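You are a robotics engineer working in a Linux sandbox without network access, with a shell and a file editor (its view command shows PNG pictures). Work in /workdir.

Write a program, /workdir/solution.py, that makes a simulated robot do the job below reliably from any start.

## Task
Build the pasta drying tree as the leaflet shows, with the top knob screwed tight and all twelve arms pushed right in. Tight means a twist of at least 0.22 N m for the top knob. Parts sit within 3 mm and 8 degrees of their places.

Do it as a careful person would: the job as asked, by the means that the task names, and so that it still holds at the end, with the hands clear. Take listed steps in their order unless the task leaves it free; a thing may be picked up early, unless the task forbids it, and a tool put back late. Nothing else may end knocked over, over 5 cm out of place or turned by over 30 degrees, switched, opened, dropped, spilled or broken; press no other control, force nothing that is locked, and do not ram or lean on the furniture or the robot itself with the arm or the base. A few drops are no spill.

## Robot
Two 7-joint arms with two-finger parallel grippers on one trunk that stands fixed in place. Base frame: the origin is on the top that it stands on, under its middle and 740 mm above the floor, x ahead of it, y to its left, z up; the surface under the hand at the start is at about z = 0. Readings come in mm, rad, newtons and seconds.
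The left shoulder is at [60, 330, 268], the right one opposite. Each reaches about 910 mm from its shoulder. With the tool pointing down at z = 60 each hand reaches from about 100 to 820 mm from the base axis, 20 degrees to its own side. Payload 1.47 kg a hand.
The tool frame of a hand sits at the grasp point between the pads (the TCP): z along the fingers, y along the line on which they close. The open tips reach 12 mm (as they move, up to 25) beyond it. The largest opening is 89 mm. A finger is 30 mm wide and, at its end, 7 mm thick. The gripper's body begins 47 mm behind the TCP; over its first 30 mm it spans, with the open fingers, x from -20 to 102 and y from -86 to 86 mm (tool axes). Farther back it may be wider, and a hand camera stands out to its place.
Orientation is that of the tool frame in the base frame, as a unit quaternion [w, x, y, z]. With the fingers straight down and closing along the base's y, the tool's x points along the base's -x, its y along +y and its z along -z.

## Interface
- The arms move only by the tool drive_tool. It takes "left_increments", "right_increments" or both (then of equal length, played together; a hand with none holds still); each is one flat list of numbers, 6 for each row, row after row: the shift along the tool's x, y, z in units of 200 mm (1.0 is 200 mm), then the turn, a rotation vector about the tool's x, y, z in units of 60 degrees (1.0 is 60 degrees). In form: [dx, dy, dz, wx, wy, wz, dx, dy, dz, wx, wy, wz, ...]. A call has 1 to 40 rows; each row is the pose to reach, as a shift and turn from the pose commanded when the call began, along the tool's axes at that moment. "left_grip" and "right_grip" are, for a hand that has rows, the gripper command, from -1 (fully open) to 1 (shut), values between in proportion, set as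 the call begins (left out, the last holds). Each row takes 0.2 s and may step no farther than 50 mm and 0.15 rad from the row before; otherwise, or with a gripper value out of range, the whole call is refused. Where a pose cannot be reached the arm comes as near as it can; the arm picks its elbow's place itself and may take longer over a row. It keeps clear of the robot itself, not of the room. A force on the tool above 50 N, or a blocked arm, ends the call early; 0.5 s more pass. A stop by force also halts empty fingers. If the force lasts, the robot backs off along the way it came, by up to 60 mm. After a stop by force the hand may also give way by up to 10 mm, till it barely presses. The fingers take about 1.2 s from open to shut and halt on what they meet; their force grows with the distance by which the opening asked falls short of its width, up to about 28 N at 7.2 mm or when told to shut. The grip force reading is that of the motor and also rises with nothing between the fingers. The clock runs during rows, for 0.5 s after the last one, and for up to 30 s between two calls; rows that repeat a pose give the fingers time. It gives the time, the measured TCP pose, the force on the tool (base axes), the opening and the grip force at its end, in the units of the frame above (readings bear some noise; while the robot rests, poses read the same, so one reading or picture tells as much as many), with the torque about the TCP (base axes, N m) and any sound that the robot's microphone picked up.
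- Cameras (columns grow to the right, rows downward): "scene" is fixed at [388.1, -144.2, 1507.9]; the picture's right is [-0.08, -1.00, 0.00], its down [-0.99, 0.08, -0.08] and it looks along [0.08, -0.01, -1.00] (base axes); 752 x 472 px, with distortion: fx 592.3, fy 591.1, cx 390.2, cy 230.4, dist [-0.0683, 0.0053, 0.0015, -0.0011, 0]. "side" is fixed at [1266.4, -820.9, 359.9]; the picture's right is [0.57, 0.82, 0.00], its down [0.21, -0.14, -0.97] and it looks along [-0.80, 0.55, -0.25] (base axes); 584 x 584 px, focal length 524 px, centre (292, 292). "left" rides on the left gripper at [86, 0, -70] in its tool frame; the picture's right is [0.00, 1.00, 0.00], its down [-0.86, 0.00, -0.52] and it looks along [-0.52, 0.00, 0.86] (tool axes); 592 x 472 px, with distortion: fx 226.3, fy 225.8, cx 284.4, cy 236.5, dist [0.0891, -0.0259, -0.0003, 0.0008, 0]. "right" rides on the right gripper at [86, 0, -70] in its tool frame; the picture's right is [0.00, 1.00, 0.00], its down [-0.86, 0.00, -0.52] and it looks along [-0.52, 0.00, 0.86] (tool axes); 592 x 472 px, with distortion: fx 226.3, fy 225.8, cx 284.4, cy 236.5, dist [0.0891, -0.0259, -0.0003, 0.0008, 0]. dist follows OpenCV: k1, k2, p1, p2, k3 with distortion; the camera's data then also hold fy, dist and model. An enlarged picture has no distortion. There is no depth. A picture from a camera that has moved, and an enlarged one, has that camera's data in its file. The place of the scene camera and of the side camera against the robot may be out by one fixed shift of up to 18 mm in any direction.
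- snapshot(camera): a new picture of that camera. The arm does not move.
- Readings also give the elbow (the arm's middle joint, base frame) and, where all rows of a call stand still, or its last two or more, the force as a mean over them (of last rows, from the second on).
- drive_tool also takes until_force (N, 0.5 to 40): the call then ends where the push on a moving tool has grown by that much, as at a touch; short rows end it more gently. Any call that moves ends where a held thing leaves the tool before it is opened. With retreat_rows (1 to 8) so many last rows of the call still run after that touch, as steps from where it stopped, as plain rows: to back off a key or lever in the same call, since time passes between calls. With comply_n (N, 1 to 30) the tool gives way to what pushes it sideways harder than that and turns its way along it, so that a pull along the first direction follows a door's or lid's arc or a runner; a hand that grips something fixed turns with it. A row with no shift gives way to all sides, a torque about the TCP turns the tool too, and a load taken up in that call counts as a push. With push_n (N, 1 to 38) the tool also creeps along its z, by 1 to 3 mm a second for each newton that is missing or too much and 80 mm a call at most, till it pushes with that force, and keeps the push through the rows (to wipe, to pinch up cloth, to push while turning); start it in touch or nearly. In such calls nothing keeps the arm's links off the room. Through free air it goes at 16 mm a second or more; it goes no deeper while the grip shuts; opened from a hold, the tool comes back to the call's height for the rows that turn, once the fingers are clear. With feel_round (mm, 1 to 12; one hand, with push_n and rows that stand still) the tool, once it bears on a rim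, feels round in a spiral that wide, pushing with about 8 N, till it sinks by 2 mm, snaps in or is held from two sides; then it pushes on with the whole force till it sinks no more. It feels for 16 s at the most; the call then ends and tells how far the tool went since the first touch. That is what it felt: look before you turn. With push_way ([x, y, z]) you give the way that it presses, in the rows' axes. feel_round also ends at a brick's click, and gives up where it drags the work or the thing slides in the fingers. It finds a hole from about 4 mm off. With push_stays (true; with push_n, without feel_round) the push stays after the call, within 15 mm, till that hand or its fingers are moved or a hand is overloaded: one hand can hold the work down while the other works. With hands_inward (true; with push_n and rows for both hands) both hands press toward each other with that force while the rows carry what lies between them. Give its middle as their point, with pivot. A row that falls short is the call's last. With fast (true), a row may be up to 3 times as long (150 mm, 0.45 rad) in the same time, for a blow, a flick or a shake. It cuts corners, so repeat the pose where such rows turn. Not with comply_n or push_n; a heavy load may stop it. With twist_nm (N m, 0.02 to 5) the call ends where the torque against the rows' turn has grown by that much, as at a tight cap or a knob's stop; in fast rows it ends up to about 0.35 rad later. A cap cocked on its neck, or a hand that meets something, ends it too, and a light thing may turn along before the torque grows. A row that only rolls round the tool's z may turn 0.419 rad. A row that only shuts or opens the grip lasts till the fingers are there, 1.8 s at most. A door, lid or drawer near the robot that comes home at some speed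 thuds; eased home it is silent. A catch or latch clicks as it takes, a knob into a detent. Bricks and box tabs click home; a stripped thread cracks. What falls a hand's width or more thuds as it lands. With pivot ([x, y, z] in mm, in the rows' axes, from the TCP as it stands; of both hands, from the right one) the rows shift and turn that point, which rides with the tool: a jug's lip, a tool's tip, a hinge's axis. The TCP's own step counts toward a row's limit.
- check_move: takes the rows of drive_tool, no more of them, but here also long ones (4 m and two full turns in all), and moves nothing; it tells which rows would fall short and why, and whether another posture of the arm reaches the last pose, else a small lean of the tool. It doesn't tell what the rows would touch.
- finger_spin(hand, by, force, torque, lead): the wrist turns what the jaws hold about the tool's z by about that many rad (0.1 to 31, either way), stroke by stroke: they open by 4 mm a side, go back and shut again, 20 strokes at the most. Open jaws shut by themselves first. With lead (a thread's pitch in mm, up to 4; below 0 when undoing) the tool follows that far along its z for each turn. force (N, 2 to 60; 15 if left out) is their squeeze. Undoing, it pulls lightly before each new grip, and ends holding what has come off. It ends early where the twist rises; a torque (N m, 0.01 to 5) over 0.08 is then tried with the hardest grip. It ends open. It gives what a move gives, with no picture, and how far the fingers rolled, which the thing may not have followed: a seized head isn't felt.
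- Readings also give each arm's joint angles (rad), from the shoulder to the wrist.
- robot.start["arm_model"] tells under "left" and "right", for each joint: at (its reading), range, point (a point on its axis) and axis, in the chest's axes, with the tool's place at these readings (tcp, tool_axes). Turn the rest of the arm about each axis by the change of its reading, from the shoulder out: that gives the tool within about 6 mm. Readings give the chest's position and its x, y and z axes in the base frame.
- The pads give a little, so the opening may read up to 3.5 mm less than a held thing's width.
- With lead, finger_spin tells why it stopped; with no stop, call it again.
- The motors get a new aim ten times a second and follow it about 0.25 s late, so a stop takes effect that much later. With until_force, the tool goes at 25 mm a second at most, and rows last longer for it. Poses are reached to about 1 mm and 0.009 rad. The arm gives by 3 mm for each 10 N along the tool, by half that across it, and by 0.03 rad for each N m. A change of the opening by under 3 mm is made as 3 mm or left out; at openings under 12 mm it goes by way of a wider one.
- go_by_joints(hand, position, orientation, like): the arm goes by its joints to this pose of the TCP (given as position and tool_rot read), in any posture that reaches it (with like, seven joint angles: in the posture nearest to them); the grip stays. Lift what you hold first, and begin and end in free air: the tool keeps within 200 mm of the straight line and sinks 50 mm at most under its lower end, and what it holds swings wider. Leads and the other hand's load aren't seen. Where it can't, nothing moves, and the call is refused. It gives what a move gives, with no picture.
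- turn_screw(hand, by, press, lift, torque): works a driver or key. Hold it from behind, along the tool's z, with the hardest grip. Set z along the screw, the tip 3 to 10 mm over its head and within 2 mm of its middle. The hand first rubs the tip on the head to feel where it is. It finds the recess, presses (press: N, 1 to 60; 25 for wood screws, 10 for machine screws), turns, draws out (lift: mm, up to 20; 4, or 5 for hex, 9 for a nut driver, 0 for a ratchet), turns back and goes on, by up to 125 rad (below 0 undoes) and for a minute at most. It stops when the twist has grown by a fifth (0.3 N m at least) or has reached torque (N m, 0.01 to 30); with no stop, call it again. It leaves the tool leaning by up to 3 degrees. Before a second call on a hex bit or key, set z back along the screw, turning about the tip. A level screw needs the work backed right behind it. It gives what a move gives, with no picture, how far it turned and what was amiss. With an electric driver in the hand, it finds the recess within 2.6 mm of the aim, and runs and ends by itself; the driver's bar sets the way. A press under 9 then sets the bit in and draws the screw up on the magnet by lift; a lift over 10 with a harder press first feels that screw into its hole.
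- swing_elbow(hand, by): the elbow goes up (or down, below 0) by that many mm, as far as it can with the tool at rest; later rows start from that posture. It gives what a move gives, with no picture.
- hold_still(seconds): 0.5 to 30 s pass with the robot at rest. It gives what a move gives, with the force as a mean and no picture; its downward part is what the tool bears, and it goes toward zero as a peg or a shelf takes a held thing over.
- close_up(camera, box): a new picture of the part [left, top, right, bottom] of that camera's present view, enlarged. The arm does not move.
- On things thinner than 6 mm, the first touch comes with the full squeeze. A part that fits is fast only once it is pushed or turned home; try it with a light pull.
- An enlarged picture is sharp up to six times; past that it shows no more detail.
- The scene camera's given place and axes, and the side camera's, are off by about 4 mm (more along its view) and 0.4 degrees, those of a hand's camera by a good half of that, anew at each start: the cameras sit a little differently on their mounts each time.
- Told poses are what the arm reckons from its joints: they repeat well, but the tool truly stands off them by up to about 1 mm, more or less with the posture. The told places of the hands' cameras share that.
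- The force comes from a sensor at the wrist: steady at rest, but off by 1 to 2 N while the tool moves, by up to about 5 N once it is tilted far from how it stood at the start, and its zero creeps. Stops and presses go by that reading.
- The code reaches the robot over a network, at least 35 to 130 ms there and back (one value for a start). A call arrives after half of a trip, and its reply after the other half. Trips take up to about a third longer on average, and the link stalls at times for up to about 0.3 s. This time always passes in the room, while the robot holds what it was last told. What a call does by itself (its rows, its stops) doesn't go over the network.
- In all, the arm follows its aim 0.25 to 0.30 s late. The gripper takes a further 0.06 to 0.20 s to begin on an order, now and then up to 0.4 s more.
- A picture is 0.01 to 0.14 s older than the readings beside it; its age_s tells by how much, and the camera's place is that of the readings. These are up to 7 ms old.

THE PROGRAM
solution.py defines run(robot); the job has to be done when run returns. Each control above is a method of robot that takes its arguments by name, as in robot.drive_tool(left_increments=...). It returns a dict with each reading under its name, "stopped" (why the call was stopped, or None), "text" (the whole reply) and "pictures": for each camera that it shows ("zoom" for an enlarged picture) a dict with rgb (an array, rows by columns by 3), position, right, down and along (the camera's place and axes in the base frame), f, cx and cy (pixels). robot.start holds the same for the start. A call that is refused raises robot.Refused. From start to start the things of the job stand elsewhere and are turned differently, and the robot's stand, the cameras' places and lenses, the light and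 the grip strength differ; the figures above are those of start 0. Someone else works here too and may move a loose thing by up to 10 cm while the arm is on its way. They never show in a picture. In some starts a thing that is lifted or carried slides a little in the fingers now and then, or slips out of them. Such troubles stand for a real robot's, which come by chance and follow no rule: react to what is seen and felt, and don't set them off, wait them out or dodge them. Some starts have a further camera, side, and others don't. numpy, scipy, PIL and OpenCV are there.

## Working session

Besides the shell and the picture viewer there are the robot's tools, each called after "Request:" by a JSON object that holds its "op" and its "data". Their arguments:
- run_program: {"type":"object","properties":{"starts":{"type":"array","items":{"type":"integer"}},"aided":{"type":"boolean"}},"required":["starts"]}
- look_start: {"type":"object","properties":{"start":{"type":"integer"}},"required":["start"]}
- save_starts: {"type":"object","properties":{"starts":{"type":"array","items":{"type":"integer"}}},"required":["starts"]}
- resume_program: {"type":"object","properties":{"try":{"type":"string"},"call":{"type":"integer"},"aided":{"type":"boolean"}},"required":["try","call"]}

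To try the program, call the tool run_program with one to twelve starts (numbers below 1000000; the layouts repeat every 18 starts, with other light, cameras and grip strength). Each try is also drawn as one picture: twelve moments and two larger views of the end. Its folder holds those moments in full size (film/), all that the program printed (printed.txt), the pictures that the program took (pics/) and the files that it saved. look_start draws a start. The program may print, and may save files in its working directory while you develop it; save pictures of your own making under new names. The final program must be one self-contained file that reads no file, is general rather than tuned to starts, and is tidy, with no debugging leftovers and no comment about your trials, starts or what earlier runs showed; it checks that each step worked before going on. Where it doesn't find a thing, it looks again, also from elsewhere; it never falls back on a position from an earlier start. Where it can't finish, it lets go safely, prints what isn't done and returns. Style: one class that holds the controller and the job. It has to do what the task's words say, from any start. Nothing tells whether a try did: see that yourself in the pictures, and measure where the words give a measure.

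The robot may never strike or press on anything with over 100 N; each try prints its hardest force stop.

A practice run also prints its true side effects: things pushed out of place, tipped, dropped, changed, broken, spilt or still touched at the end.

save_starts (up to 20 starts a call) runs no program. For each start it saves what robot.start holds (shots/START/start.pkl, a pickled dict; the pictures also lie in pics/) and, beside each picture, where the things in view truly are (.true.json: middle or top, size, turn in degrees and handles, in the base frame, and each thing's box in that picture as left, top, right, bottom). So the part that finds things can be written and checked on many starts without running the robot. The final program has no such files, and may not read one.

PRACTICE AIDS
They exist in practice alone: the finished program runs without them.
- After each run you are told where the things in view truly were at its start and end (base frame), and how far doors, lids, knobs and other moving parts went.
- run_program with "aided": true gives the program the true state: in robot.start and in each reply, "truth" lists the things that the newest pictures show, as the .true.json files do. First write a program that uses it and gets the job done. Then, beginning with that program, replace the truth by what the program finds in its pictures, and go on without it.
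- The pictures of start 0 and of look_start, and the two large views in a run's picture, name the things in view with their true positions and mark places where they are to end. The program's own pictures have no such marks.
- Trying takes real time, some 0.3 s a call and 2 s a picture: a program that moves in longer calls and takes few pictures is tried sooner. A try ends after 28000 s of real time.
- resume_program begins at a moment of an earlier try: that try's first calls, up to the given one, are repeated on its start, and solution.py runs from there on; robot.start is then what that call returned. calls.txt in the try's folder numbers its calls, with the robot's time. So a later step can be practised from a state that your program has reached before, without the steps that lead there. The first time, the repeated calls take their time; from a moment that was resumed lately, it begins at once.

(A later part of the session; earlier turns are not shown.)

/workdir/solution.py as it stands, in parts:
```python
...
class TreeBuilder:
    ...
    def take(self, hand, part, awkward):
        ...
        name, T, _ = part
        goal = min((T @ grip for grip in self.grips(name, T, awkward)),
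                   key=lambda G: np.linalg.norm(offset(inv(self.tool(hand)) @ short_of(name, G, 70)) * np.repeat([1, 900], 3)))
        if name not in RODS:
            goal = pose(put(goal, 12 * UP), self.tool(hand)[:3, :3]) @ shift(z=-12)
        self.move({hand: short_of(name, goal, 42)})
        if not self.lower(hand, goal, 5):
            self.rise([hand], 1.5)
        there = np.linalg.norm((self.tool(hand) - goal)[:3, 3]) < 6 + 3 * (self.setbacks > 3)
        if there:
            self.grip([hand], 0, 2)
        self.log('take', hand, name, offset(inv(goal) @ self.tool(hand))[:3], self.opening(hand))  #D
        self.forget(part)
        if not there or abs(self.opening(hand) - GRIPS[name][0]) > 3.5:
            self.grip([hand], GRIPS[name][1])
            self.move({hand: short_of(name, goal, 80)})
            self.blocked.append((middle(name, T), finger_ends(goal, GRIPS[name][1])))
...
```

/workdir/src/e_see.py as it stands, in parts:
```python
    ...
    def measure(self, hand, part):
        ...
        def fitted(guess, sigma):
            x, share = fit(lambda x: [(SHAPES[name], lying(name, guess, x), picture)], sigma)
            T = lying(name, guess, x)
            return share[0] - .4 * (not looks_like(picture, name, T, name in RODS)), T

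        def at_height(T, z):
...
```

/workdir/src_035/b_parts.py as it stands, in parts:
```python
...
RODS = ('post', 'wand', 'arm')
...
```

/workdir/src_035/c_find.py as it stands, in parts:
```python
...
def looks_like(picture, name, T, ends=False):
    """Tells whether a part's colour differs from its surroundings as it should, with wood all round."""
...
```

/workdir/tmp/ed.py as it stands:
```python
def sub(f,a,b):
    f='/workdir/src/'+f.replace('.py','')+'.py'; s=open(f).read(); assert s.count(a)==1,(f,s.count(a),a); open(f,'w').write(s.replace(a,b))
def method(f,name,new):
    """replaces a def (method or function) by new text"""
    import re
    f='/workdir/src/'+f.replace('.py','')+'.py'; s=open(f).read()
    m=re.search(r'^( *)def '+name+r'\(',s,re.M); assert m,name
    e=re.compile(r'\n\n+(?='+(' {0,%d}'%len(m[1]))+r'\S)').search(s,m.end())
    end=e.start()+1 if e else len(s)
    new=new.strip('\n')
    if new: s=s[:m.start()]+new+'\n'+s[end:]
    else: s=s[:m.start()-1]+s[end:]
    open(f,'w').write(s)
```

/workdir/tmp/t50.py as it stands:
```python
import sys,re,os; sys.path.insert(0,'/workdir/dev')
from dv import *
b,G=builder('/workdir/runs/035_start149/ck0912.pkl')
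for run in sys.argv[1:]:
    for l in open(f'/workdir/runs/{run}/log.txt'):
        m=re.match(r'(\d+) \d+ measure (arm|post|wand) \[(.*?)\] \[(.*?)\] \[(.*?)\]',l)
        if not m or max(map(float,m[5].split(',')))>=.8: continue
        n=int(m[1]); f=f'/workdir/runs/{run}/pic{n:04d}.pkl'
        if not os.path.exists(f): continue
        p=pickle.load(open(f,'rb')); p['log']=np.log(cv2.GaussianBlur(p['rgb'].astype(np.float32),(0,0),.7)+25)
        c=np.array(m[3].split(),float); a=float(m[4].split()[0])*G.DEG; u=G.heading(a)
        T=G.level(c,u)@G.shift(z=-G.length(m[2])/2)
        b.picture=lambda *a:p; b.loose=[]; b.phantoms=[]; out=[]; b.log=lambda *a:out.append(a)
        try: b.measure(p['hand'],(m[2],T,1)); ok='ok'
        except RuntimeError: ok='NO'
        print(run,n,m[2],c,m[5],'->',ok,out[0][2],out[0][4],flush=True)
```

View /workdir/tmp/v149b.png

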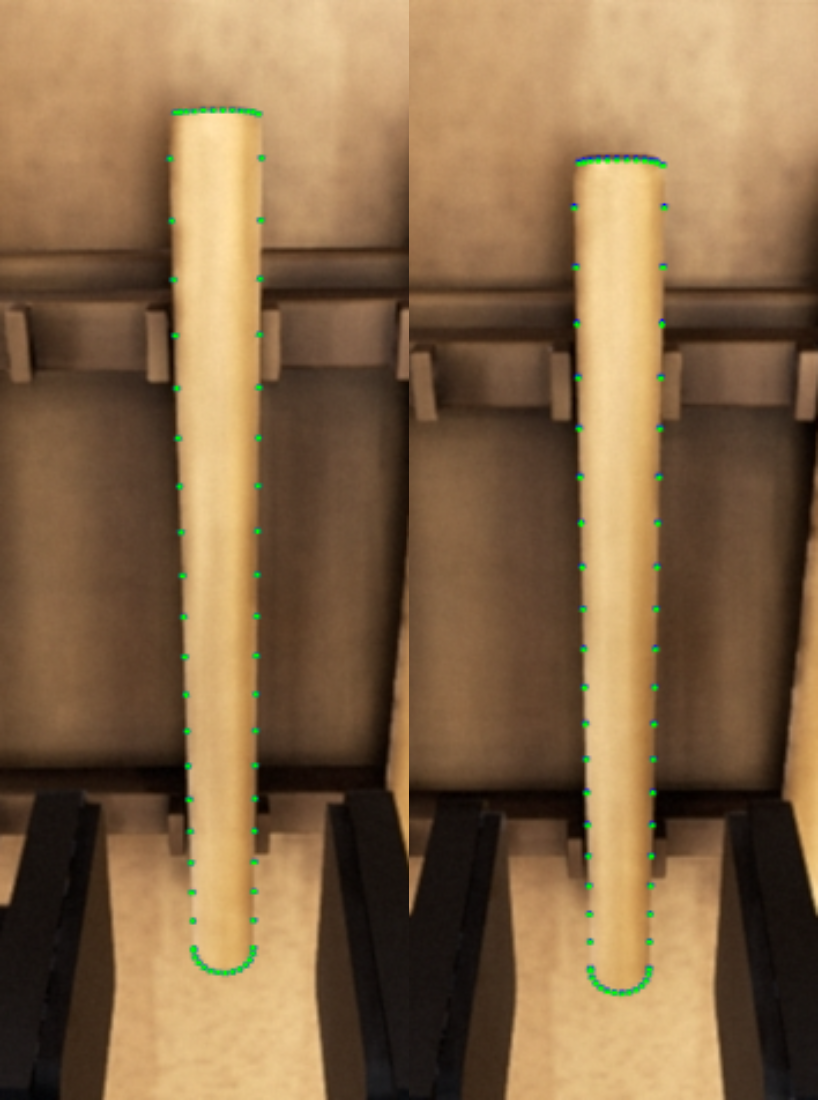

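```bash
cd /workdir; grep -n "def looks_like" -B22 -A22 src/c_find.py; grep -n "LOOKS\b\|WOOD" src/*.py | head -20; grep -n "^LOOKS" -B3 -A10 src/c_find.py src/b_parts.py
```

```text
84-
85-
86-def distance_from(part, places):
87-    """How far some places on the table are from a loose part."""
88-    return capsule_gaps(places, capsule(*part[:2])[None] * (1, 1, 0, 1, 1, 0, 1))
89-
90-
91-def cover(name):
92-    """Balls that cover a part, as rows of centre and radius."""
93-    if name == 'foot':
94-        return np.c_[rim(70, False, 18)[0] + 9 * UP, np.full(18, 17)]
95-    return np.array([(0, 0, z, radius + 2) for low, high, radius, _, _ in SHAPES[name]['solids']
96-                     for z in np.linspace(low, high, int((high - low) / max(radius, 10)) + 3)[1:-1]])
97-
98-
99-def lying(name, T, x):
100-    """Moves a part on the table: across and along, about the vertical and, where x goes on, by height and pitch."""
101-    x, half = np.r_[x, 0, 0], shift(z=length(name) / 2)
102-    about = turn(y=x[2]) @ turn(x=x[4]) if name in RODS else turn(z=x[2])
103-    return shift(*(x[0] * T[:3, 0] + x[1] * np.cross(T[:3, 0], UP) + x[3] * UP)) @ T @ half @ about @ inv(half)
104-
105-
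106:def looks_like(picture, name, T, ends=False):
107-    """Tells whether a part's colour differs from its surroundings as it should, with wood all round."""
108-    weights, contrast, _, radii, _ = LOOKS[name]
109-    low, high, radius = bulk(name)
110-    if name in RODS:
111-        high = length(name) if name == 'wand' else high
112-        rings = [np.linspace((x, 0, low + 4), (x, 0, high - 4), 36) for x in (0, radii[1], -radii[1])]
113-    else:
114-        rings = [rim(r, False, 36)[0] + UP * high for r in radii]
115-    far = rim(length(name) / 2 + 20 if name in RODS else radius + 22, False, 36)[0]
116-    points = np.array([put(T, ring) for ring in rings] + [far + middle(name, T)])
117-    tints, seen = tint(picture, points), in_sight(picture, points)
118-    shown = seen[:-1].all(0)
119-    if shown.mean() < .4 or not seen[-1].any() or np.percentile((tints[-1] @ (0, 1, -1))[seen[-1]], 65) < .25:
120-        return False
121-    if name in RODS and np.median((tints[0] @ (0, 1, -1))[shown]) < .25:
122-        return False
123-    step = ((tints[0] - tints[1:-1]) @ weights).mean(0)[shown] / contrast
124-    return np.percentile(step, 40) > .55 and (not ends or min(step[:3].mean(), step[-3:].mean()) > .2)
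125-
126-
127-def rate_arms(sightings, eye):
128-    """Arms seen side by side lie in a rack, and their certainty goes above 1. A faint one on its own is doubtful."""
src/b_parts.py:53:LOOKS = dict(foot=((.3, -1, 1), .45, [10], (64, 102), .65), cherry=((0, 1, 0), .3, [14], (20, 39), .62),
src/b_parts.py:57:WOOD = .58  # the table's redness less its blueness, in neutral light
src/c_find.py:108:    weights, contrast, _, radii, _ = LOOKS[name]
src/c_find.py:142:    for name in (name for name in LOOKS if name in names):
src/c_find.py:143:        weights, contrast, heights, radii, least = LOOKS[name]
src/d_robot.py:11:        self.warmths = {hand: [WOOD] for hand in HANDS}  # how much redder than blue each camera shows the table
src/e_see.py:21:        blue_cast = np.float32([0, 0, max(0, WOOD - np.median(self.warmths[hand]))])
src/e_see.py:95:        names = [name for name in LOOKS if name not in self.fitted and (name != 'foot' or self.tree is None)]
src/e_see.py:187:                       for z in LOOKS[name][2]]
src/e_see.py:191:            fits += [fitted(at_height(best, z), [6, 6, .04]) for z in LOOKS[name][2] if share < .8]
src/e_see.py:206:            T = at_height(T, max(LOOKS[name][2][-1], middle(name, T)[2]))
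src/h_main.py:18:        self.search(LOOKS, 10, .6)
src/b_parts.py-50-RODS = ('post', 'wand', 'arm')
src/b_parts.py-51-# How each part stands out: weights for lightness, redness and blueness; the contrast; heights of what is spotted;
src/b_parts.py-52-# how far from its middle or axis the two colours are taken; the least share of its edges that must show.
src/b_parts.py:53:LOOKS = dict(foot=((.3, -1, 1), .45, [10], (64, 102), .65), cherry=((0, 1, 0), .3, [14], (20, 39), .62),
src/b_parts.py-54-             wand=((0, 1, 0), .22, [20.5, 7], (0, 11), .62), post=((1, 0, 0), .25, [30.2, 14], (0, 20), .68),
src/b_parts.py-55-             walnut=((-.6, -.5, 1), .35, [14], (20, 39), .72), arm=((1, 0, 0), .22, [22, 6], (0, 11), .56),
src/b_parts.py-56-             spacer=((-1, 0, 0), .7, [20], (3, 12), .73), knob=((-.6, -.5, 1), .35, [18], (11, 26), .8))
src/b_parts.py-57-WOOD = .58  # the table's redness less its blueness, in neutral light
src/b_parts.py-58-CLEAR = .74  # an arm of which fewer edges show is faint
src/b_parts.py-59-RACK_PITCH = 36.4
src/b_parts.py-60-MAP = np.stack(np.meshgrid(*(MAP_CORNER[i] + MAP_CELL * np.arange(MAP_SHAPE[i]) for i in (0, 1)), 0., indexing='ij'), -1)[:, :, 0]
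src/b_parts.py-61-ARM_GRIP = rod_grip(100, 12, 30 * DEG)
src/b_parts.py-62-END_PUSH = rod_grip(168, 6, 8 * DEG)  # the narrow side of the shut fingers bears on the arm's outer end
src/b_parts.py-63-END_FOR_END = shift(z=150) @ turn(y=np.pi)
```

```bash
cd /workdir; python3 - <<'E'
import sys; sys.path.insert(0,'tmp')
from ed import *
sub('e_see','''            return share[0] - .4 * (not looks_like(picture, name, T, name in RODS)), T
''','''            if looks_like(picture, name, T, name in RODS):
                return share[0], T
            faint_end = name == 'arm' and looks_like(picture, name, T)
            return share[0] - (.1 if faint_end else .4), T
''')
E
sed -i 's/out\[0\]\[2\],out\[0\]\[4\],flush/out[0][2],np.array(out[0][4]),flush/' tmp/t50.py
export OMP_NUM_THREADS=1 OPENBLAS_NUM_THREADS=1; A=$(cd runs; ls -d 03[2-4]_start*); (timeout 120 python3 tmp/t50.py 035_start149 035_start14{0,1,2,3,4,5,6,7,8} 035_start15{0,1} > tmp/o1.txt 2>&1 & timeout 120 python3 tmp/t50.py $A > tmp/o2.txt 2>&1; wait); cat tmp/o1.txt tmp/o2.txt | cut -c1-170
```

```text
035_start149 912 arm [ 710.05 -374.03    6.  ] 0.45, 0.65 -> ok [ 709.68 -373.33   19.83] [0.75 0.65 0.75 0.65 0.87]
035_start149 923 arm [ 710.65 -374.23    6.  ] 0.37, 0.58 -> ok [ 709.91 -373.46   19.77] [0.67 0.58 0.67 0.58 0.78]
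035_start149 937 arm [ 710.41 -374.81    6.  ] 0.41, 0.56 -> ok [ 709.85 -373.42   21.04] [0.71 0.56 0.71 0.52 0.81]
035_start149 948 arm [ 709.71 -373.75    6.  ] 0.48, 0.52 -> ok [ 709.2  -372.98   22.  ] [0.78 0.55 0.78 0.55]
035_start149 963 arm [ 709.8 -373.6    6. ] 0.43, 0.62 -> ok [ 709.53 -372.85   22.  ] [0.73 0.54 0.72 0.57]
035_start149 974 arm [ 710.27 -373.4     6.  ] 0.47, 0.59 -> ok [ 709.31 -372.77   22.  ] [0.77 0.55 0.77 0.55]
035_start149 1301 arm [ 710.43 -373.75    6.  ] 0.42, 0.55 -> ok [ 709.72 -373.1    21.28] [0.73 0.6  0.73 0.6  0.86]
035_start149 1472 arm [ 710.93 -373.83    6.  ] 0.48, 0.56 -> ok [ 709.89 -373.5    19.29] [0.78 0.55 0.78 0.56 0.87]
035_start149 1484 arm [ 709.64 -372.87   13.28] 0.51, 0.55, 0.71 -> ok [ 709.21 -372.66   22.  ] [0.82 0.5 ]
035_start149 1493 arm [ 709.32 -374.04    6.  ] 0.48, 0.57 -> ok [ 709.42 -373.1    22.  ] [0.78 0.57 0.78 0.57]
035_start149 1498 arm [ 503.43 -126.02    6.  ] 0.09, 0.12 -> NO [ 497.61 -129.05   22.  ] [0.12 0.31 0.36 0.3 ]
035_start149 1614 arm [ 501.79 -124.89   22.  ] 0.16, 0.09 -> NO [ 486.48 -121.49    6.  ] [0.29 0.28 0.27 0.39]
035_start149 1617 arm [247.44  93.19   6.  ] 0.15, 0.18 -> NO [246.39  79.21  22.  ] [0.5  0.42 0.51 0.07]
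035_start149 1633 arm [ 699.96 -364.26   13.66] 0.26, 0.5, 0.72 -> ok [ 709.56 -373.59   22.  ] [0.67 0.5  0.99 0.5 ]
035_start143 1442 arm [ 95.97 185.98  22.  ] 0.1, 0.04 -> NO [112.2  187.53   6.  ] [0.09 0.31 0.31 0.42]
035_start143 1463 arm [ 416.78 -128.46   22.  ] 0.06, -0.09 -> NO [ 414.7  -131.79   22.  ] [0.1  0.01 0.17 0.03]
035_start143 1503 arm [410.59 104.71  33.74] 0.11, -0.06, 0.34 -> NO [410.6  104.69  33.82] [0.04 0.01 0.11 0.   0.35]
035_start143 1526 arm [417.37  98.46  40.78] -0.02, 0.19, 0.36 -> NO [415.52 100.3   40.86] [0.05 0.04 0.05 0.09 0.39]
035_start143 1649 arm [ 529.48 -549.74    6.  ] 0.7, 0.78 -> ok [ 529.48 -549.74    6.  ] [0.7  0.77 0.7  0.77]
035_start145 41 arm [ 357.24 -305.36    2.31] 0.08, 0.11, 0.37 -> NO [ 356.95 -305.64    0.83] [0.25 0.29 0.24 0.29 0.4 ]
035_start145 385 arm [408.99  65.18  22.  ] 0.77, 0.58 -> ok [408.99  65.16  22.  ] [0.77 0.57 0.77 0.58]
035_start145 509 arm [371.92  65.2   22.  ] 0.77, 0.53 -> ok [371.92  65.2   22.  ] [0.77 0.53 0.77 0.52]
035_start145 529 arm [ 319.77 -555.32   22.  ] 0.79, 0.73 -> ok [ 319.77 -555.31   22.  ] [0.8  0.73 0.8  0.72]
035_start146 1386 arm [249.84 329.61   6.  ] 0.07, 0.77 -> ok [249.84 329.61   6.  ] [0.37 0.77 0.37 0.77]
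035_start147 25 arm [592.94 -10.79  22.  ] 0.26, 0.01 -> NO [595.82 -13.66  22.  ] [ 0.2  -0.04  0.2   0.01]
035_start147 563 arm [ 670.33 -355.96   22.  ] 0.78, 0.5 -> ok [ 670.33 -355.96   22.  ] [0.78 0.59 0.78 0.59]
035_start150 48 arm [595.83  -7.91   6.  ] 0.28, 0.29 -> NO [591.71  -5.05  22.  ] [0.28 0.24 0.35 0.29]
032_start102 967 arm [-130.3   239.24    0.12] -0.1, -0.02, 0.25 -> NO [-129.77  238.85   -3.69] [ 0.02  0.17 -0.04  0.17  0.33]
032_start104 290 arm [ 595.26 -419.03    6.  ] 0.17, 0.76 -> ok [ 591.78 -413.71    5.22] [0.46 0.66 0.46 0.65 0.8 ]
032_start91 465 arm [363.3  110.48  22.  ] 0.26, 0.26 -> NO [363.28 110.48  22.  ] [0.26 0.23 0.26 0.23]
032_start93 324 arm [-111.69  276.12    6.61] 0.0, -0.02, 0.11 -> NO [-122.07  267.6    22.  ] [0.09 0.09 0.13 0.09]
032_start95 1509 arm [315.47 125.15  22.  ] 0.75, 0.61 -> ok [315.47 125.15  22.  ] [0.75 0.61 0.76 0.61]
032_start99 536 arm [ 336.79 -465.93   22.  ] 0.74, 0.69 -> ok [ 336.79 -465.93   22.  ] [0.74 0.73 0.74 0.73]
032_start99 836 arm [463.85 -79.71  22.  ] 0.11, 0.05 -> NO [463.4  -76.38   6.  ] [ 0.03  0.13 -0.01  0.08]
032_start99 891 arm [ 371.45 -476.34   22.  ] 0.77, 0.55 -> ok [ 371.45 -476.34   22.  ] [0.77 0.55 0.77 0.55]
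032_start99 1149 arm [324.01 215.01  22.  ] 0.79, 0.52 -> ok [324.01 215.01  22.  ] [0.79 0.49 0.79 0.52]
033_start109 1531 arm [-92.59 219.61   6.  ] -0.11, -0.08 -> NO [-79.41 214.56   6.  ] [-0.05  0.02 -0.04  0.05]
033_start109 1593 arm [287.4  724.11   6.  ] -0.04, 0.13 -> NO [291.54 740.56  22.  ] [0.36 0.15 0.42 0.13]
033_start109 1596 arm [392.86 741.66   6.  ] 0.11, 0.19 -> NO [400.9  752.73  22.  ] [0.07 0.05 0.23 0.11]
033_start109 1599 arm [427.98 743.94  -0.33] 0.07, 0.11, 0.22 -> NO [428.89 743.93  -0.43] [0.07 0.08 0.07 0.08 0.21]
033_start109 1616 arm [ 514.41 -225.3    36.87] 0.0, -0.0, 0.09 -> NO [ 515.43 -225.32    6.  ] [-0.01  0.   -0.01 -0.01]
033_start109 1619 arm [ 349.18 -309.5    23.78] -0.07, -0.01, 0.08 -> NO [ 342.69 -309.19   22.  ] [0.07 0.21 0.25 0.16]
033_start109 1656 arm [-123.03  387.11   22.  ] 0.04, -0.04 -> NO [-138.64  397.25   22.  ] [ 0.01 -0.03 -0.09 -0.04]
033_start109 1688 arm [ 87.87 453.75   6.  ] 0.08, 0.15 -> NO [ 87.49 454.18   6.  ] [0.17 0.2  0.01 0.2 ]
033_start109 1741 arm [-83.5  212.71   8.27] -0.05, -0.08, 0.11 -> NO [-81.46 213.77   6.  ] [-0.09  0.1   0.    0.1 ]
033_start109 1758 arm [455.75  41.84   6.  ] -0.17, -0.03 -> NO [456.86  39.28  -0.4 ] [-0.25 -0.03 -0.06 -0.05  0.05]
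033_start109 1764 arm [231.2  739.92  22.  ] 0.15, 0.14 -> NO [231.21 739.8   22.  ] [0.13 0.13 0.13 0.13]
033_start109 1827 arm [ 503.35 -241.76    6.  ] 0.01, 0.05 -> NO [ 503.36 -241.98    6.  ] [ 0.01  0.07 -0.03  0.06]
033_start109 1877 arm [ 514.86 -300.26   22.  ] -0.03, -0.04 -> NO [ 514.87 -297.44   22.  ] [-0.03 -0.04 -0.02 -0.03]
033_start109 1900 arm [447.07  26.94  24.8 ] 0.12, 0.08, 0.2 -> NO [448.56  38.88  22.  ] [-0.01  0.06  0.17  0.01]
033_start109 1944 arm [ 514.77 -177.47   22.  ] 0.3, -0.05 -> NO [ 514.93 -162.17   19.5 ] [ 0.29 -0.05  0.29 -0.03  0.39]
033_start109 1948 arm [ 515.76 -278.7     6.  ] -0.02, -0.01 -> NO [ 515.23 -267.98   22.  ] [-0.03 -0.04 -0.03 -0.2 ]
033_start110 631 arm [236.22  99.19  15.68] 0.16, 0.12, 0.26 -> NO [236.1  99.2  22. ] [0.22 0.14 0.2  0.03]
033_start110 674 arm [ 351.39 -154.4    22.  ] 0.5, 0.48 -> NO [ 351.39 -154.29   22.  ] [0.04 0.48 0.48 0.07]
034_start127 34 arm [ 425.26 -373.69   22.  ] 0.2, 0.15 -> NO [ 439.21 -383.97    5.47] [0.2  0.07 0.18 0.12 0.52]
034_start127 38 arm [373.85  20.95  22.  ] 0.19, 0.13 -> NO [384.93  20.44  -0.8 ] [0.22 0.12 0.21 0.23 0.44]
034_start128 716 arm [ 270.19 -566.15   22.  ] 0.76, 0.61 -> ok [ 270.19 -566.15   22.  ] [0.76 0.61 0.76 0.61]
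034_start131 39 arm [494.86 -33.6   22.  ] 0.62, 0.17 -> NO [480.81 -30.27   6.  ] [0.49 0.44 0.49 0.5 ]
```

```bash
cd /workdir; python3 - <<'E'
import sys; sys.path.insert(0,'tmp')
from ed import *
sub('f_job','6 + 3 * (self.setbacks > 3)','6 + 3 * (self.setbacks > 1)')
E
cat build.py; python3 build.py final; wc solution.py; grep -n -E "self\.(log|draw|checkpoint)|#D|print\(|open\(" solution.py; python3 -m pyflakes solution.py 2>&1 | head; sed -n 1,470p solution.py
```

```text
"""python3 build.py [final] [stop=words] [resume=ckfile]"""
import sys,re
a=dict((s.split('=',1)+[''])[:2] for s in sys.argv[1:])
src=''.join(open(f'/workdir/src/{n}.py').read() for n in 'a_head b_geom b_parts c_vision c_find c_room d_robot e_see f_job g_arms h_main'.split())
if 'final' in a: src=''.join(l for l in src.splitlines(True) if not l.rstrip().endswith('#D'))
else: src+=f"\nSTOP={a.get('stop')!r}\nRESUME={a.get('resume')!r}\n"+open('/workdir/src/z_dev.py').read()
if 'script' in a: src+='\n'+open(a['script']).read()
compile(src,'solution.py','exec'); open('/workdir/solution.py','w').write(src); print(len(src.splitlines()),'lines')
2200 lines
  2200  16037 122284 solution.py
2175:                print(f'Could not {words}: {trouble}')
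2179:            print('Not done:', '; '.join(words for words, _ in self.steps_left()))
2181:            print('The tree is built.')
2196:                    print(f'Could not clear the {hand} hand: {trouble}')
python3.13: No module named pyflakes
"""Builds the pasta drying tree with two arms, guided by the hand cameras.

Lengths are in mm, forces in N; a pose is a 4 x 4 matrix in the base frame.
A part's frame has its origin at the end that leads when it is fitted, and z along its axis.
"""
from contextlib import suppress
from functools import partial
from itertools import product

import cv2
import numpy as np
from scipy import ndimage
from scipy.spatial.transform import Rotation

HANDS = ('left', 'right')
OTHER = {'left': 'right', 'right': 'left'}
DEG = np.pi / 180
UP = np.array([0., 0., 1.])
FLOOR = -740.

# The arms: the left one mirrors the right one. The joints turn about z and y in turn.
MIRROR = {'left': np.array([-1., 1, -1, 1, -1, 1, -1]), 'right': np.ones(7)}
SHOULDER = {'left': np.array([60., 330, 268]), 'right': np.array([60., -330, 268])}
LINKS = np.array([[0, 0, 0], [0, 0, 0], [0, 0, 0], [52.5, 0, 293], [-77.5, 0, 342.5], [0, 0, 0], [-76, 0, 97],
                  [0, 0, 149.9]])
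LOWEST = np.array([-3.054, -2.024, -3.054, -0.052, -3.054, -1.658, -3.054])
HIGHEST = np.array([3.054, 2.059, 3.054, 3.159, 3.054, 3.106, 3.054])
# Balls that cover an arm: link, x, y, z, radius. Link 7 is the tool.
ARM_BALLS = np.array([
    (0, 0, 0, -220, 62), (0, 0, 0, -150, 56), (0, 0, 0, -75, 56), (0, 0, 0, 0, 62), (1, 0, 80, 0, 64),
    (1, 0, 75, 70, 60), (1, 0, 35, 130, 60), (2, 0, 0, 190, 55), (2, 25, 0, 245, 58), (3, 0, 0, 0, 60),
    (3, 0, -80, 0, 60), (3, -40, -75, 60, 56), (3, -72, -35, 115, 56), (3, -77, 0, 170, 48), (4, 0, -25, -120, 46),
    (4, 0, -65, -65, 42), (4, 0, -65, 0, 48), (5, 0, 0, 0, 54), (5, -40, 0, 0, 52), (5, -76, 0, 0, 52),
    (5, -76, 0, 50, 48), (7, 0, 0, -150, 46), (7, 0, 0, -112, 46), (7, 0, 20, -75, 32), (7, 0, -20, -75, 32),
    (7, -36, 0, -92, 28), (7, 88, 0, -74, 22), (7, 55, 0, -95, 16)], float)
# Capsules are rows of two ends and a radius.
MAST = np.array([(0, 0, 0, 0, 0, 36, 51), (0, 0, 40, 0, 0, 70, 43), (66, 16, 87, -66, 16, 87, 15), (66, -16, 87, -66, -16, 87, 15),
                 (-82, 0, 90, -82, 0, 94, 38), (-8, 0, 100, -125, 0, 600, 23), (-125, 0, 600, -100, 0, 790, 40)], float)
MAP_CORNER, MAP_CELL, MAP_SHAPE = np.array([-600., -1100, 0]), 10., (175, 205, 75)


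def unit(v):
    v = np.asarray(v, float)
    return v / (np.linalg.norm(v, axis=-1, keepdims=True) + 1e-12)


def pose(p=(0, 0, 0), R=None):
    T = np.eye(4)
    T[:3, 3] = p
    if R is not None:
        T[:3, :3] = R
    return T


def shift(x=0., y=0., z=0.):
    return pose((x, y, z))


def turn(x=0., y=0., z=0.):
    return pose(R=Rotation.from_rotvec((x, y, z)).as_matrix())


def nudge(v):
    """The pose of a shift v[:3] and a rotation vector v[3:]."""
    return shift(*v[:3]) @ turn(*v[3:6])


def offset(T):
    """The shift and the rotation vector of a pose."""
    return np.r_[T[:3, 3], Rotation.from_matrix(T[:3, :3]).as_rotvec()]


def inv(T):
    return pose(-T[:3, :3].T @ T[:3, 3], T[:3, :3].T)


def put(T, points):
    return np.asarray(points, float) @ T[:3, :3].T + T[:3, 3]


def heading(angle):
    return np.array([np.cos(angle), np.sin(angle), 0.])


def bearing(v):
    return np.arctan2(v[1], v[0])


def wrap(angle, period=2 * np.pi):
    return (angle + period / 2) % period - period / 2


def level(origin, axis):
    """The frame of a rod that starts at origin and runs along axis, with y upward."""
    z = unit(axis)
    x = unit(np.cross(UP, z))
    return pose(origin, np.c_[x, np.cross(z, x), z])


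def downward(p, camera_side, lean=0.):
    """A tool pose at p with the fingers down, then leaning toward the side that the camera is on."""
    return pose(p) @ turn(z=camera_side) @ turn(x=np.pi) @ turn(y=lean)


def capsule_gaps(points, capsules):
    """The distance from each point to the nearest of the capsules."""
    a, d = capsules[:, :3], capsules[:, 3:6] - capsules[:, :3]
    length2 = (d * d).sum(1) + 1e-9
    along = points @ d.T - (a * d).sum(1)
    t = np.clip(along / length2, 0, 1)
    square = (points * points).sum(-1)[..., None] - 2 * points @ a.T + (a * a).sum(1) + t * (t * length2 - 2 * along)
    return (np.sqrt(np.maximum(square, 0)) - capsules[:, 6]).min(-1)


def rotations(angles, axis):
    i, j = (axis + 1) % 3, (axis + 2) % 3
    R = np.zeros((len(angles), 3, 3))
    R[:, axis, axis] = 1
    R[:, i, i] = R[:, j, j] = np.cos(angles)
    R[:, j, i] = np.sin(angles)
    R[:, i, j] = -R[:, j, i]
    return R


def link_frames(hand, Q):
    """Origins and axes of the seven links and the tool, for each row of joint angles."""
    Q = np.atleast_2d(Q) * MIRROR[hand]
    P, R = np.zeros((len(Q), 8, 3)), np.zeros((len(Q), 8, 3, 3))
    p, axes = SHOULDER[hand], np.eye(3)
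    for j in range(8):
        p = p + axes @ LINKS[j]
        axes = axes @ (rotations(Q[:, j], 2 - j % 2) if j < 7 else np.diag([-1., -1, 1]))
        P[:, j], R[:, j] = p, axes
    return P, R


def tool_pose(hand, q):
    P, R = link_frames(hand, q)
    return pose(P[0, 7], R[0, 7])


def jacobians(hand, P, R):
    axes = np.stack([R[:, j, :, 2 - j % 2] for j in range(7)], 1) * MIRROR[hand][:, None]
    return np.concatenate([np.cross(axes, P[:, 7:] - P[:, :7]), axes], 2).transpose(0, 2, 1)


def solve_joints(hand, T, samples=90):
    """All postures that put the tool at T, for evenly spaced angles of the last joint."""
    q7 = np.linspace(LOWEST[6], HIGHEST[6], samples)
    R6 = T[:3, :3] @ rotations(np.pi - q7, 2)
    wrist = T[:3, 3] - LINKS[7, 2] * T[:3, 2] - R6 @ LINKS[6] - SHOULDER[hand]
    reach = np.linalg.norm(wrist, axis=1)
    upper, fore = np.linalg.norm(LINKS[3:5], axis=1)
    bend = (reach ** 2 - upper ** 2 - fore ** 2) / (2 * upper * fore)
    ok = np.abs(bend) < 1
    q7, R6, u = q7[ok], R6[ok], unit(wrist[ok])
    q4 = np.arccos(bend[ok]) + np.arctan2(np.abs(LINKS[3:5, 0]), LINKS[3:5, 2]).sum()
    R4 = rotations(q4, 1)
    u0 = unit(LINKS[3] + R4 @ LINKS[4])
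    v0 = np.cross([0, 1, 0], u0)
    along = (R6[:, :, 1] * u).sum(1)
    across = R6[:, :, 1] - along[:, None] * u
    swivel = -(R4[:, :, 2] * u0).sum(1) * along / ((R4[:, :, 2] * v0).sum(1) * np.linalg.norm(across, axis=1) + 1e-12)
    ok = np.abs(swivel) < 1
    q4, q7, R4, R6, u, u0, v0, across, swivel = (a[ok] for a in (q4, q7, R4, R6, u, u0, v0, unit(across), swivel))
    found = []
    for side in (1, -1):
        v = swivel[:, None] * across + side * np.sqrt(1 - swivel[:, None] ** 2) * np.cross(u, across)
        R3 = np.stack([u, v, np.cross(u, v)], 2) @ np.stack([u0, v0, np.cross(u0, v0)], 1)
        M = (R3 @ R4).transpose(0, 2, 1) @ R6
        q5, q6 = np.arctan2(-M[:, 0, 1], M[:, 1, 1]), np.arctan2(-M[:, 2, 0], M[:, 2, 2])
        for s in (1, -1):
            found.append(np.c_[np.arctan2(s * R3[:, 1, 2], s * R3[:, 0, 2]), s * np.arccos(np.clip(R3[:, 2, 2], -1, 1)),
                               np.arctan2(s * R3[:, 2, 1], -s * R3[:, 2, 0]), q4, q5, q6, q7])
    Q = np.vstack(found)
    return Q[((Q > LOWEST) & (Q < HIGHEST)).all(1)] * MIRROR[hand]


def follow(hand, Q, T):
    """Carries postures on to the tool pose T with the least joint motion; also tells which got there."""
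    weights = np.array([1, 1, 1, 200, 200, 200.])
    for _ in range(12):
        P, R = link_frames(hand, Q)
        miss = np.c_[T[:3, 3] - P[:, 7], Rotation.from_matrix(T[:3, :3] @ R[:, 7].transpose(0, 2, 1)).as_rotvec()]
        miss *= weights
        there = np.abs(miss).max(1) < 1
        if there.all():
            break
        J = jacobians(hand, P, R) * weights[:, None]
        step = (J.transpose(0, 2, 1) @ np.linalg.solve(J @ J.transpose(0, 2, 1) + 25 * np.eye(6), miss[..., None]))[..., 0]
        Q = Q + step * np.minimum(1, .3 / (np.abs(step).max(1, keepdims=True) + 1e-9))
    return Q, there


def joint_room(Q):
    return np.minimum(Q - LOWEST, HIGHEST - Q)


def fingertip(width):
    """How far the fingers reach beyond the TCP at some opening."""
    return 24.7 - 12.7 * (width / 89) ** 2


def finger_ends(T, width):
    """Points in the ends of the fingers, for a tool pose and an opening."""
    return put(T, [(x, side * (width / 2 + 5), fingertip(width) - 5) for x in (-9, 0, 9) for side in (1, -1)])


def beads(capsules):
    """Balls along capsules, as rows of centre and radius."""
    return np.vstack([np.zeros((0, 4))] + [np.linspace(c[[0, 1, 2, 6]], c[3:], int(np.linalg.norm(c[3:6] - c[:3]) / c[6]) + 2)
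                                           for c in capsules])


def hole_frame(hole):
    """The frame of an arm's hole on the tree's axis, with z pointing outward. Odd holes are in the lower hub."""
    return level(UP * (223 if hole % 2 else 271), heading(hole * 30 * DEG))



def pair(hole):
    """The two opposite holes that the hands work on together."""
    return {'left': (hole + 6) % 12, 'right': hole}


def rod_grip(along, above, lean):
    """The tool's pose on a rod: over its y side, leaning so that fingers and camera face its leading end."""
    return shift(0, above, along) @ turn(x=90 * DEG + lean) @ turn(z=-90 * DEG)


def table_grip(name, T, spot, lean, flip):
    """The tool's pose on a rod that lies low, at some spot along it, with the fingertips just off what it lies on."""
    below = np.clip(put(T, spot * UP)[2] + 1, bulk(name)[2] + 1, bulk(name)[2] + 3)
    above = fingertip(GRIPS[name][0]) * np.cos(lean) + 12 * np.sin(lean) - below
    return shift(z=spot) @ turn(y=flip) @ rod_grip(0, above, lean)


# Solids are coaxial: low end, high end, radius, fillet, is it a hexagon. Holes: frame, radius, is it a hexagon.
ARM_HOLES = [(hole_frame(hole) @ shift(z=28.9), 5.95, False) for hole in range(12)]
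SHAPES = dict(
    foot=dict(solids=[(0, 18, 84.9, 1.4, False), (18, 44, 18.95, 1.6, False)],
              holes=[(shift(z=44), 8.1, True), (shift(62, 0, 44), 5.3, False)]),
    post=dict(solids=[(0, 25, 7.8, 2, True), (25, 190.4, 14.05, 1.2, False), (190.5, 265, 7, 1.2, True),
                      (265, 275, 3.8, 1, False)]),
    wand=dict(solids=[(0, 148.5, 4.8, 1.1, False), (148.5, 180, 7.9, 2.7, False)]),
    **{name: dict(solids=[(0, 28, 29, 2, False)],
                  holes=[(shift(z=28.1), 7.16, True)] + [(shift(z=-z) @ T, *rest) for T, *rest in ARM_HOLES[odd::2]])
       for name, z, odd in (('cherry', 209, 1), ('walnut', 257, 0))},
    spacer=dict(solids=[(0, 20, 16, 1, False)], holes=[(shift(z=20), 8.5, False)]),
    knob=dict(solids=[(0, 16, 12.9, .4, False), (16, 30.3, 17.75, 1.1, False)]),
    arm=dict(solids=[(0, 150, 6, 1, False)]))
# The places of the trunk's parts in the foot's frame, in the leaflet's order.
SEATS = dict(post=shift(z=19), wand=shift(62, 0, 18), cherry=shift(z=209), spacer=shift(z=237), walnut=shift(z=257),
             knob=shift(z=285))
CUP = dict(solids=[(0, 26.2, 9.3, .1, False)])
# Edges of the open fingers, and the hand camera's usual place, in the tool frame.
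FINGER = np.array([[(11.9, 53.2, 14.3), (11.8, 49, 14.2)], [(11.8, 54.5, 12.2), (11.8, 54.6, -1.3)],
                   [(11.9, 55.5, -5.4), (11.9, 55.7, -23.5)], [(10.4, 44.4, 10.1), (-6.9, 44.4, 10)],
                   [(-12.9, 44.2, 4.6), (-13, 44.2, -22.6)]])
FINGERS = dict(lines=np.vstack([FINGER, FINGER * [1, -1, 1]]))
CAMERA = shift(86, 0, -70) @ turn(y=-31.27 * DEG) @ turn(z=90 * DEG)
RODS = ('post', 'wand', 'arm')
# How each part stands out: weights for lightness, redness and blueness; the contrast; heights of what is spotted;
# how far from its middle or axis the two colours are taken; the least share of its edges that must show.
LOOKS = dict(foot=((.3, -1, 1), .45, [10], (64, 102), .65), cherry=((0, 1, 0), .3, [14], (20, 39), .62),
             wand=((0, 1, 0), .22, [20.5, 7], (0, 11), .62), post=((1, 0, 0), .25, [30.2, 14], (0, 20), .68),
             walnut=((-.6, -.5, 1), .35, [14], (20, 39), .72), arm=((1, 0, 0), .22, [22, 6], (0, 11), .56),
             spacer=((-1, 0, 0), .7, [20], (3, 12), .73), knob=((-.6, -.5, 1), .35, [18], (11, 26), .8))
WOOD = .58  # the table's redness less its blueness, in neutral light
CLEAR = .74  # an arm of which fewer edges show is faint
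RACK_PITCH = 36.4
MAP = np.stack(np.meshgrid(*(MAP_CORNER[i] + MAP_CELL * np.arange(MAP_SHAPE[i]) for i in (0, 1)), 0., indexing='ij'), -1)[:, :, 0]
ARM_GRIP = rod_grip(100, 12, 30 * DEG)
END_PUSH = rod_grip(168, 6, 8 * DEG)  # the narrow side of the shut fingers bears on the arm's outer end
END_FOR_END = shift(z=150) @ turn(y=np.pi)
FACINGS = np.arange(-165, -14, 15) * DEG  # directions from the tree's axis to the right hand
PITCH = 1.25  # of the knob's thread
HOME = 13.  # from the tree's axis to the inner end of an arm that is right in
RIM = 29.  # from the tree's axis to the mouths of the holes
# Where an arm's tip is tried, across and up from where the camera shows its hole.
TAPS = [(0, 0), (0, 2.3), (0, -2.3), (2, 1.2), (-2, 1.2), (0, 4.6), (2, -1.2), (-2, -1.2), (2, 3.5), (-2, 3.5), (0, -4.6),
        (2, -3.5), (-2, -3.5), (0, 6.9), (4, 0), (-4, 0)]
WIND_UP = 8 * DEG  # how far the trunk's joints twist before the foot turns along
# What the fingers take hold of: its width, their opening before, and the TCP's height on a standing part.
GRIPS = dict(foot=(37.6, 56, 42), post=(28, 46, None), wand=(10, 26, None), cherry=(58, 74, 35), spacer=(32, 48, 28),
             walnut=(58, 74, 30), knob=(35.5, 51, 36), arm=(12, 24, None))


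def pixels(picture, points):
    """Where points of the base frame show in a picture."""
    C = put(inv(picture['eye']), points)
    x, y = (C[..., i] / np.maximum(C[..., 2], 1) for i in (0, 1))
    if 'dist' in picture:
        k1, k2, p1, p2, k3 = picture['dist']
        r = np.minimum(x * x + y * y, 3)
        s = 1 + k1 * r + k2 * r ** 2 + k3 * r ** 3
        x, y = x * s + 2 * p1 * x * y + p2 * (r + 2 * x * x), y * s + p1 * (r + 2 * y * y) + 2 * p2 * x * y
    return np.stack([picture['cx'] + picture['f'] * x, picture['cy'] + picture.get('fy', picture['f']) * y], -1)


def sample(image, at):
    return cv2.remap(image, np.float32(at), None, cv2.INTER_LINEAR, borderMode=cv2.BORDER_REPLICATE)


def unblocked(eye, points, balls):
    """Tells which points no ball hides from the eye."""
    rays, centres = points - eye, balls[:, :3] - eye
    dot = unit(rays) @ centres.T
    along = np.clip(dot, 0, np.linalg.norm(rays, axis=-1)[..., None])
    return ((centres ** 2).sum(1) + along * (along - 2 * dot) > balls[:, 3] ** 2).all(-1)


def in_sight(picture, points):
    """Tells which points lie within a picture and not behind the robot."""
    if points.size > 12000:
        return np.concatenate([in_sight(picture, half) for half in np.array_split(points, 2)])
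    at, eye, balls = pixels(picture, points), picture['eye'][:3, 3], picture['blockers']
    return (unblocked(eye, points, balls) & (at > 4).all(-1) & (at < np.array(picture['rgb'].shape[1::-1]) - 5).all(-1)
            & ((points - eye) @ picture['eye'][:3, 1] < .74 * ((points - eye) @ picture['eye'][:3, 2])))


def rim(radius, hexagon, n):
    """Points round a circle or a hexagon, and the directions of the line there."""
    if hexagon:
        corners = np.array([heading(k * 60 * DEG) for k in range(7)]) * radius / np.cos(30 * DEG)
        sides = np.diff(corners, axis=0)
        points = corners[:6, None] + sides[:, None] * np.linspace(.2, .8, n // 6)[:, None]
        return points.reshape(-1, 3), np.repeat(unit(sides), n // 6, 0)
    a = (np.arange(n) + .5) * 2 * np.pi / n
    return np.c_[np.cos(a), np.sin(a), 0 * a] * radius, np.c_[-np.sin(a), np.cos(a), 0 * a]


def covered(shape, eye, points):
    """Tells which points a shape hides from the eye; all in the shape's frame."""
    hidden, rays = np.zeros(len(points), bool), eye - points + 1e-9
    for low, high, radius, fillet, _ in shape.get('solids', ()):
        skin = .3 + .4 * fillet
        first, last = np.sort([(low + skin - points[:, 2]) / rays[:, 2], (high - skin - points[:, 2]) / rays[:, 2]], 0)
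        first, last = np.maximum(first, 0), np.minimum(last, 1)
        t = np.clip(-(points * rays)[:, :2].sum(1) / (rays[:, :2] ** 2).sum(1), first, last)
        hidden |= (first < last) & (np.linalg.norm((points + t[:, None] * rays)[:, :2], axis=1) < radius - skin)
    return hidden


def outline(shape, eye):
    """Points on the edges that a shape shows to the eye, and the edges' directions; all in the shape's frame."""
    edges = [(np.linspace(a, b, 12), np.tile(unit(b - a), (12, 1))) for a, b in shape.get('lines', ())]
    away, toward = np.hypot(*eye[:2]), bearing(eye)
    for low, high, radius, fillet, hexagon in shape.get('solids', ()):
        if hexagon:
            corners = np.arange(6) * 60 * DEG
            front = away * np.cos(toward - corners - 30 * DEG) > radius
            shown = front | np.roll(front, 1) if np.linalg.norm(eye) < 200 else front != np.roll(front, 1)
            flanks = [heading(a) * radius / np.cos(30 * DEG) for a in corners[shown]]
        else:
            flanks = [heading(toward + side * np.arccos(radius / away)) * radius for side in (1, -1) if away > radius]
        heights = np.linspace(low + fillet + .5, high - fillet - .5, int(np.clip((high - low) / 3, 6, 40)))
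        edges += [(flank + heights[:, None] * UP, np.tile(UP, (len(heights), 1))) for flank in flanks]
        for z, side in ((low + fillet, -1), (high - fillet, 1)):
            points, along = rim(radius - fillet, hexagon, 48 if radius < 25 else 96)
            points[:, 2] = z
            outward, normal = np.cross(along, UP), unit(np.cross(along, eye - points))
            normal *= np.sign((normal * (outward + side * UP)).sum(1))[:, None]
            grazed = ((normal * outward).sum(1) > -1e-3) & (normal[:, 2] * side > -1e-3)
            edges.append(((points + fillet * normal)[grazed], along[grazed]))
    for T, radius, hexagon in shape.get('holes', ()):
        if unit(eye - T[:3, 3]) @ T[:3, 2] > .25:
            points, along = rim(radius, hexagon, 36)
            edges.append((put(T, points), along @ T[:3, :3].T))
    return tuple(np.vstack(part) for part in zip(*edges))


def fit(scene, sigma, search=True):
    """Adjusts parameters till the edges of a scene lie on the edges in its pictures.

    scene(x) lists (shape, pose, picture); sigma tells how far each parameter may be from zero.
    Returns the parameters and, for each entry of the scene, the share of its edges that were found."""
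    sigma, random = np.array(sigma, float), np.random.default_rng(0)
    n = len(sigma)
    x = np.zeros(n)
    for stage in range(-2 * search, 4):
        entries, moved = scene(x * sigma), [scene((x + 1e-3 * e) * sigma) for e in np.eye(n)]
        J, probes = [], []
        for i, (shape, T, picture) in enumerate(entries):
            eye = picture['eye'][:3, 3]
            points, along = outline(shape, put(inv(T), eye))
            seen = in_sight(picture, put(T, points))
            for other, S, shown_in in entries:
                if shown_in is picture:
                    seen &= ~covered(other, put(inv(S), eye), put(inv(S) @ T, points))
            points, along = points[seen], along[seen]
            at = pixels(picture, put(T, points))
            tangent = unit(pixels(picture, put(T, points + .1 * along)) - at)
            normal = tangent[:, ::-1] * [1, -1]
            J.append(np.stack([((pixels(m[i][2], put(m[i][1], points)) - at) * normal).sum(1) * 1e3 for m in moved], 1))
            probes.append((picture, at, tangent, normal))
        owner, J = np.repeat(np.arange(len(J)), [len(j) for j in J]), np.vstack(J)
        if len(J) < 12:
            return x * sigma, np.zeros(len(entries))
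        spread = (1, .4, 0)[min(stage + 2, 2)]
        span = int(np.clip(2.5 * spread * np.linalg.norm(J, axis=1).max(), 8, 120))
        steps, rows = np.arange(-span, span + 1.), np.arange(len(J))
        profiles = np.vstack([sum(sample(picture['log'], (at + a * tangent)[:, None] + normal[:, None] * steps[:, None])
                                  for a in (-2, 0, 2)) / 3 for picture, at, tangent, normal in probes if len(at)])
        contrast, slope = (np.linalg.norm(ndimage.gaussian_filter1d(p, 1., axis=1, order=1, mode='nearest'), axis=2)
                           for p in (profiles, np.exp(profiles)))
        edge = contrast / (contrast + .05)
        if spread:
            best, scatter = np.zeros(n), np.eye(n) * spread ** 2
            for blur in (span / 16, span / 32, 1, .7):
                trials = np.vstack([best, random.multivariate_normal(best, scatter, 1200)])
                columns = np.clip(np.rint(trials @ J.T) + span, 0, 2 * span).astype(int)
                score = (ndimage.gaussian_filter1d(edge, max(blur, .7), axis=1)[rows, columns].mean(1)
                         - .002 * ((trials + x) ** 2).sum(1))
                elite = trials[np.argsort(-score)[:25]]
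                best, scatter = elite[0], np.cov(elite.T).reshape(n, n) * 1.5 + np.eye(n) * 1e-6
            x = x + best
            continue
        width = 3 if stage < 2 else 2
        j = np.argmax((contrast * np.exp(-.5 * (steps / width) ** 2))[:, 1:-1], 1) + 1
        for _ in range(2):
            j = np.clip(j + np.sign(slope[rows, j + 1] - slope[rows, j - 1]).astype(int)
                        * (np.maximum(slope[rows, j + 1], slope[rows, j - 1]) > slope[rows, j]), 1, 2 * span - 1)
        a, b, c = slope[rows, j - 1], slope[rows, j], slope[rows, j + 1]
        gap = steps[j] + np.clip(.5 * (a - c) / np.minimum(a - 2 * b + c, -1e-9), -.5, .5)
        trust, change = edge[rows, j] * (b >= np.maximum(a, c)), np.zeros(n)
        for _ in range(4):
            weighted = J.T * trust / (1 + ((gap - J @ change) * 2 / width) ** 2) ** 2
            change = np.linalg.solve(weighted @ J + 2 * np.eye(n), weighted @ gap - 2 * x)
        x = x + change
    found = (np.abs(gap - J @ change) < 1.5) & (trust > .2)
    return x * sigma, np.bincount(owner, found, len(entries)) / np.maximum(np.bincount(owner, None, len(entries)), 20)


def tint(picture, points):
    """Lightness, redness and blueness at some points, as logarithms."""
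    red, green, blue = np.moveaxis(sample(picture['log'], pixels(picture, points)), -1, 0)
    return np.stack([green, red - green, blue - green], -1)


def top_view(picture, middle, radius, height):
    """The tints of a level square in cells of 2 mm, which cells are seen well, and the cells' places."""
    span = np.arange(-radius, radius, 2.)
    places = np.stack([*np.meshgrid(middle[0] + span, middle[1] + span, indexing='ij'), np.full((len(span),) * 2, height)], -1)
    coarse = places[2::4, 2::4]
    seen = in_sight(picture, coarse) & (unit(coarse - picture['eye'][:3, 3])[..., 2] < -.62)
    return tint(picture, places), cv2.resize(np.uint8(seen), (len(span),) * 2, interpolation=cv2.INTER_NEAREST) > 0, places


def peaks(score, least, apart):
    """The highest local maxima of an array, highest first."""
    tops = np.argwhere((score > least) & (score == ndimage.maximum_filter(score, apart)))
    return sorted(map(tuple, tops), key=lambda index: -score[index])[:24]


def spot_rods(feature, seen, width, length, beside):
    """Cells and headings of the bars that stand out to both sides all along their length."""
    size, side = feature.shape[::-1], round(beside / 2)
    best, headings = np.zeros(feature.shape), np.zeros(feature.shape)
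    for degrees in range(0, 180, 4):
        M = cv2.getRotationMatrix2D((size[0] / 2, size[1] / 2), 90 - degrees, 1)
        turned = cv2.warpAffine(np.float32(np.dstack([feature, seen])), M, size)
        inner, outer = (cv2.blur(turned[..., 0], (7, n)) for n in (int(width / 8) * 2 + 1, 1))
        ridge = inner - np.maximum(np.roll(outer, side, 0), np.roll(outer, -side, 0))
        score = cv2.blur(np.tanh(1.5 * ridge) * turned[..., 1], (int(length / 4) * 2 + 1, 1))
        score = cv2.warpAffine(score, M, size, flags=cv2.WARP_INVERSE_MAP | cv2.INTER_LINEAR)
        headings[score > best] = degrees * DEG
        best = np.maximum(best, score)
    return [(cell, headings[cell]) for cell in peaks(ndimage.gaussian_filter(best, .7), .4, 9)]
```

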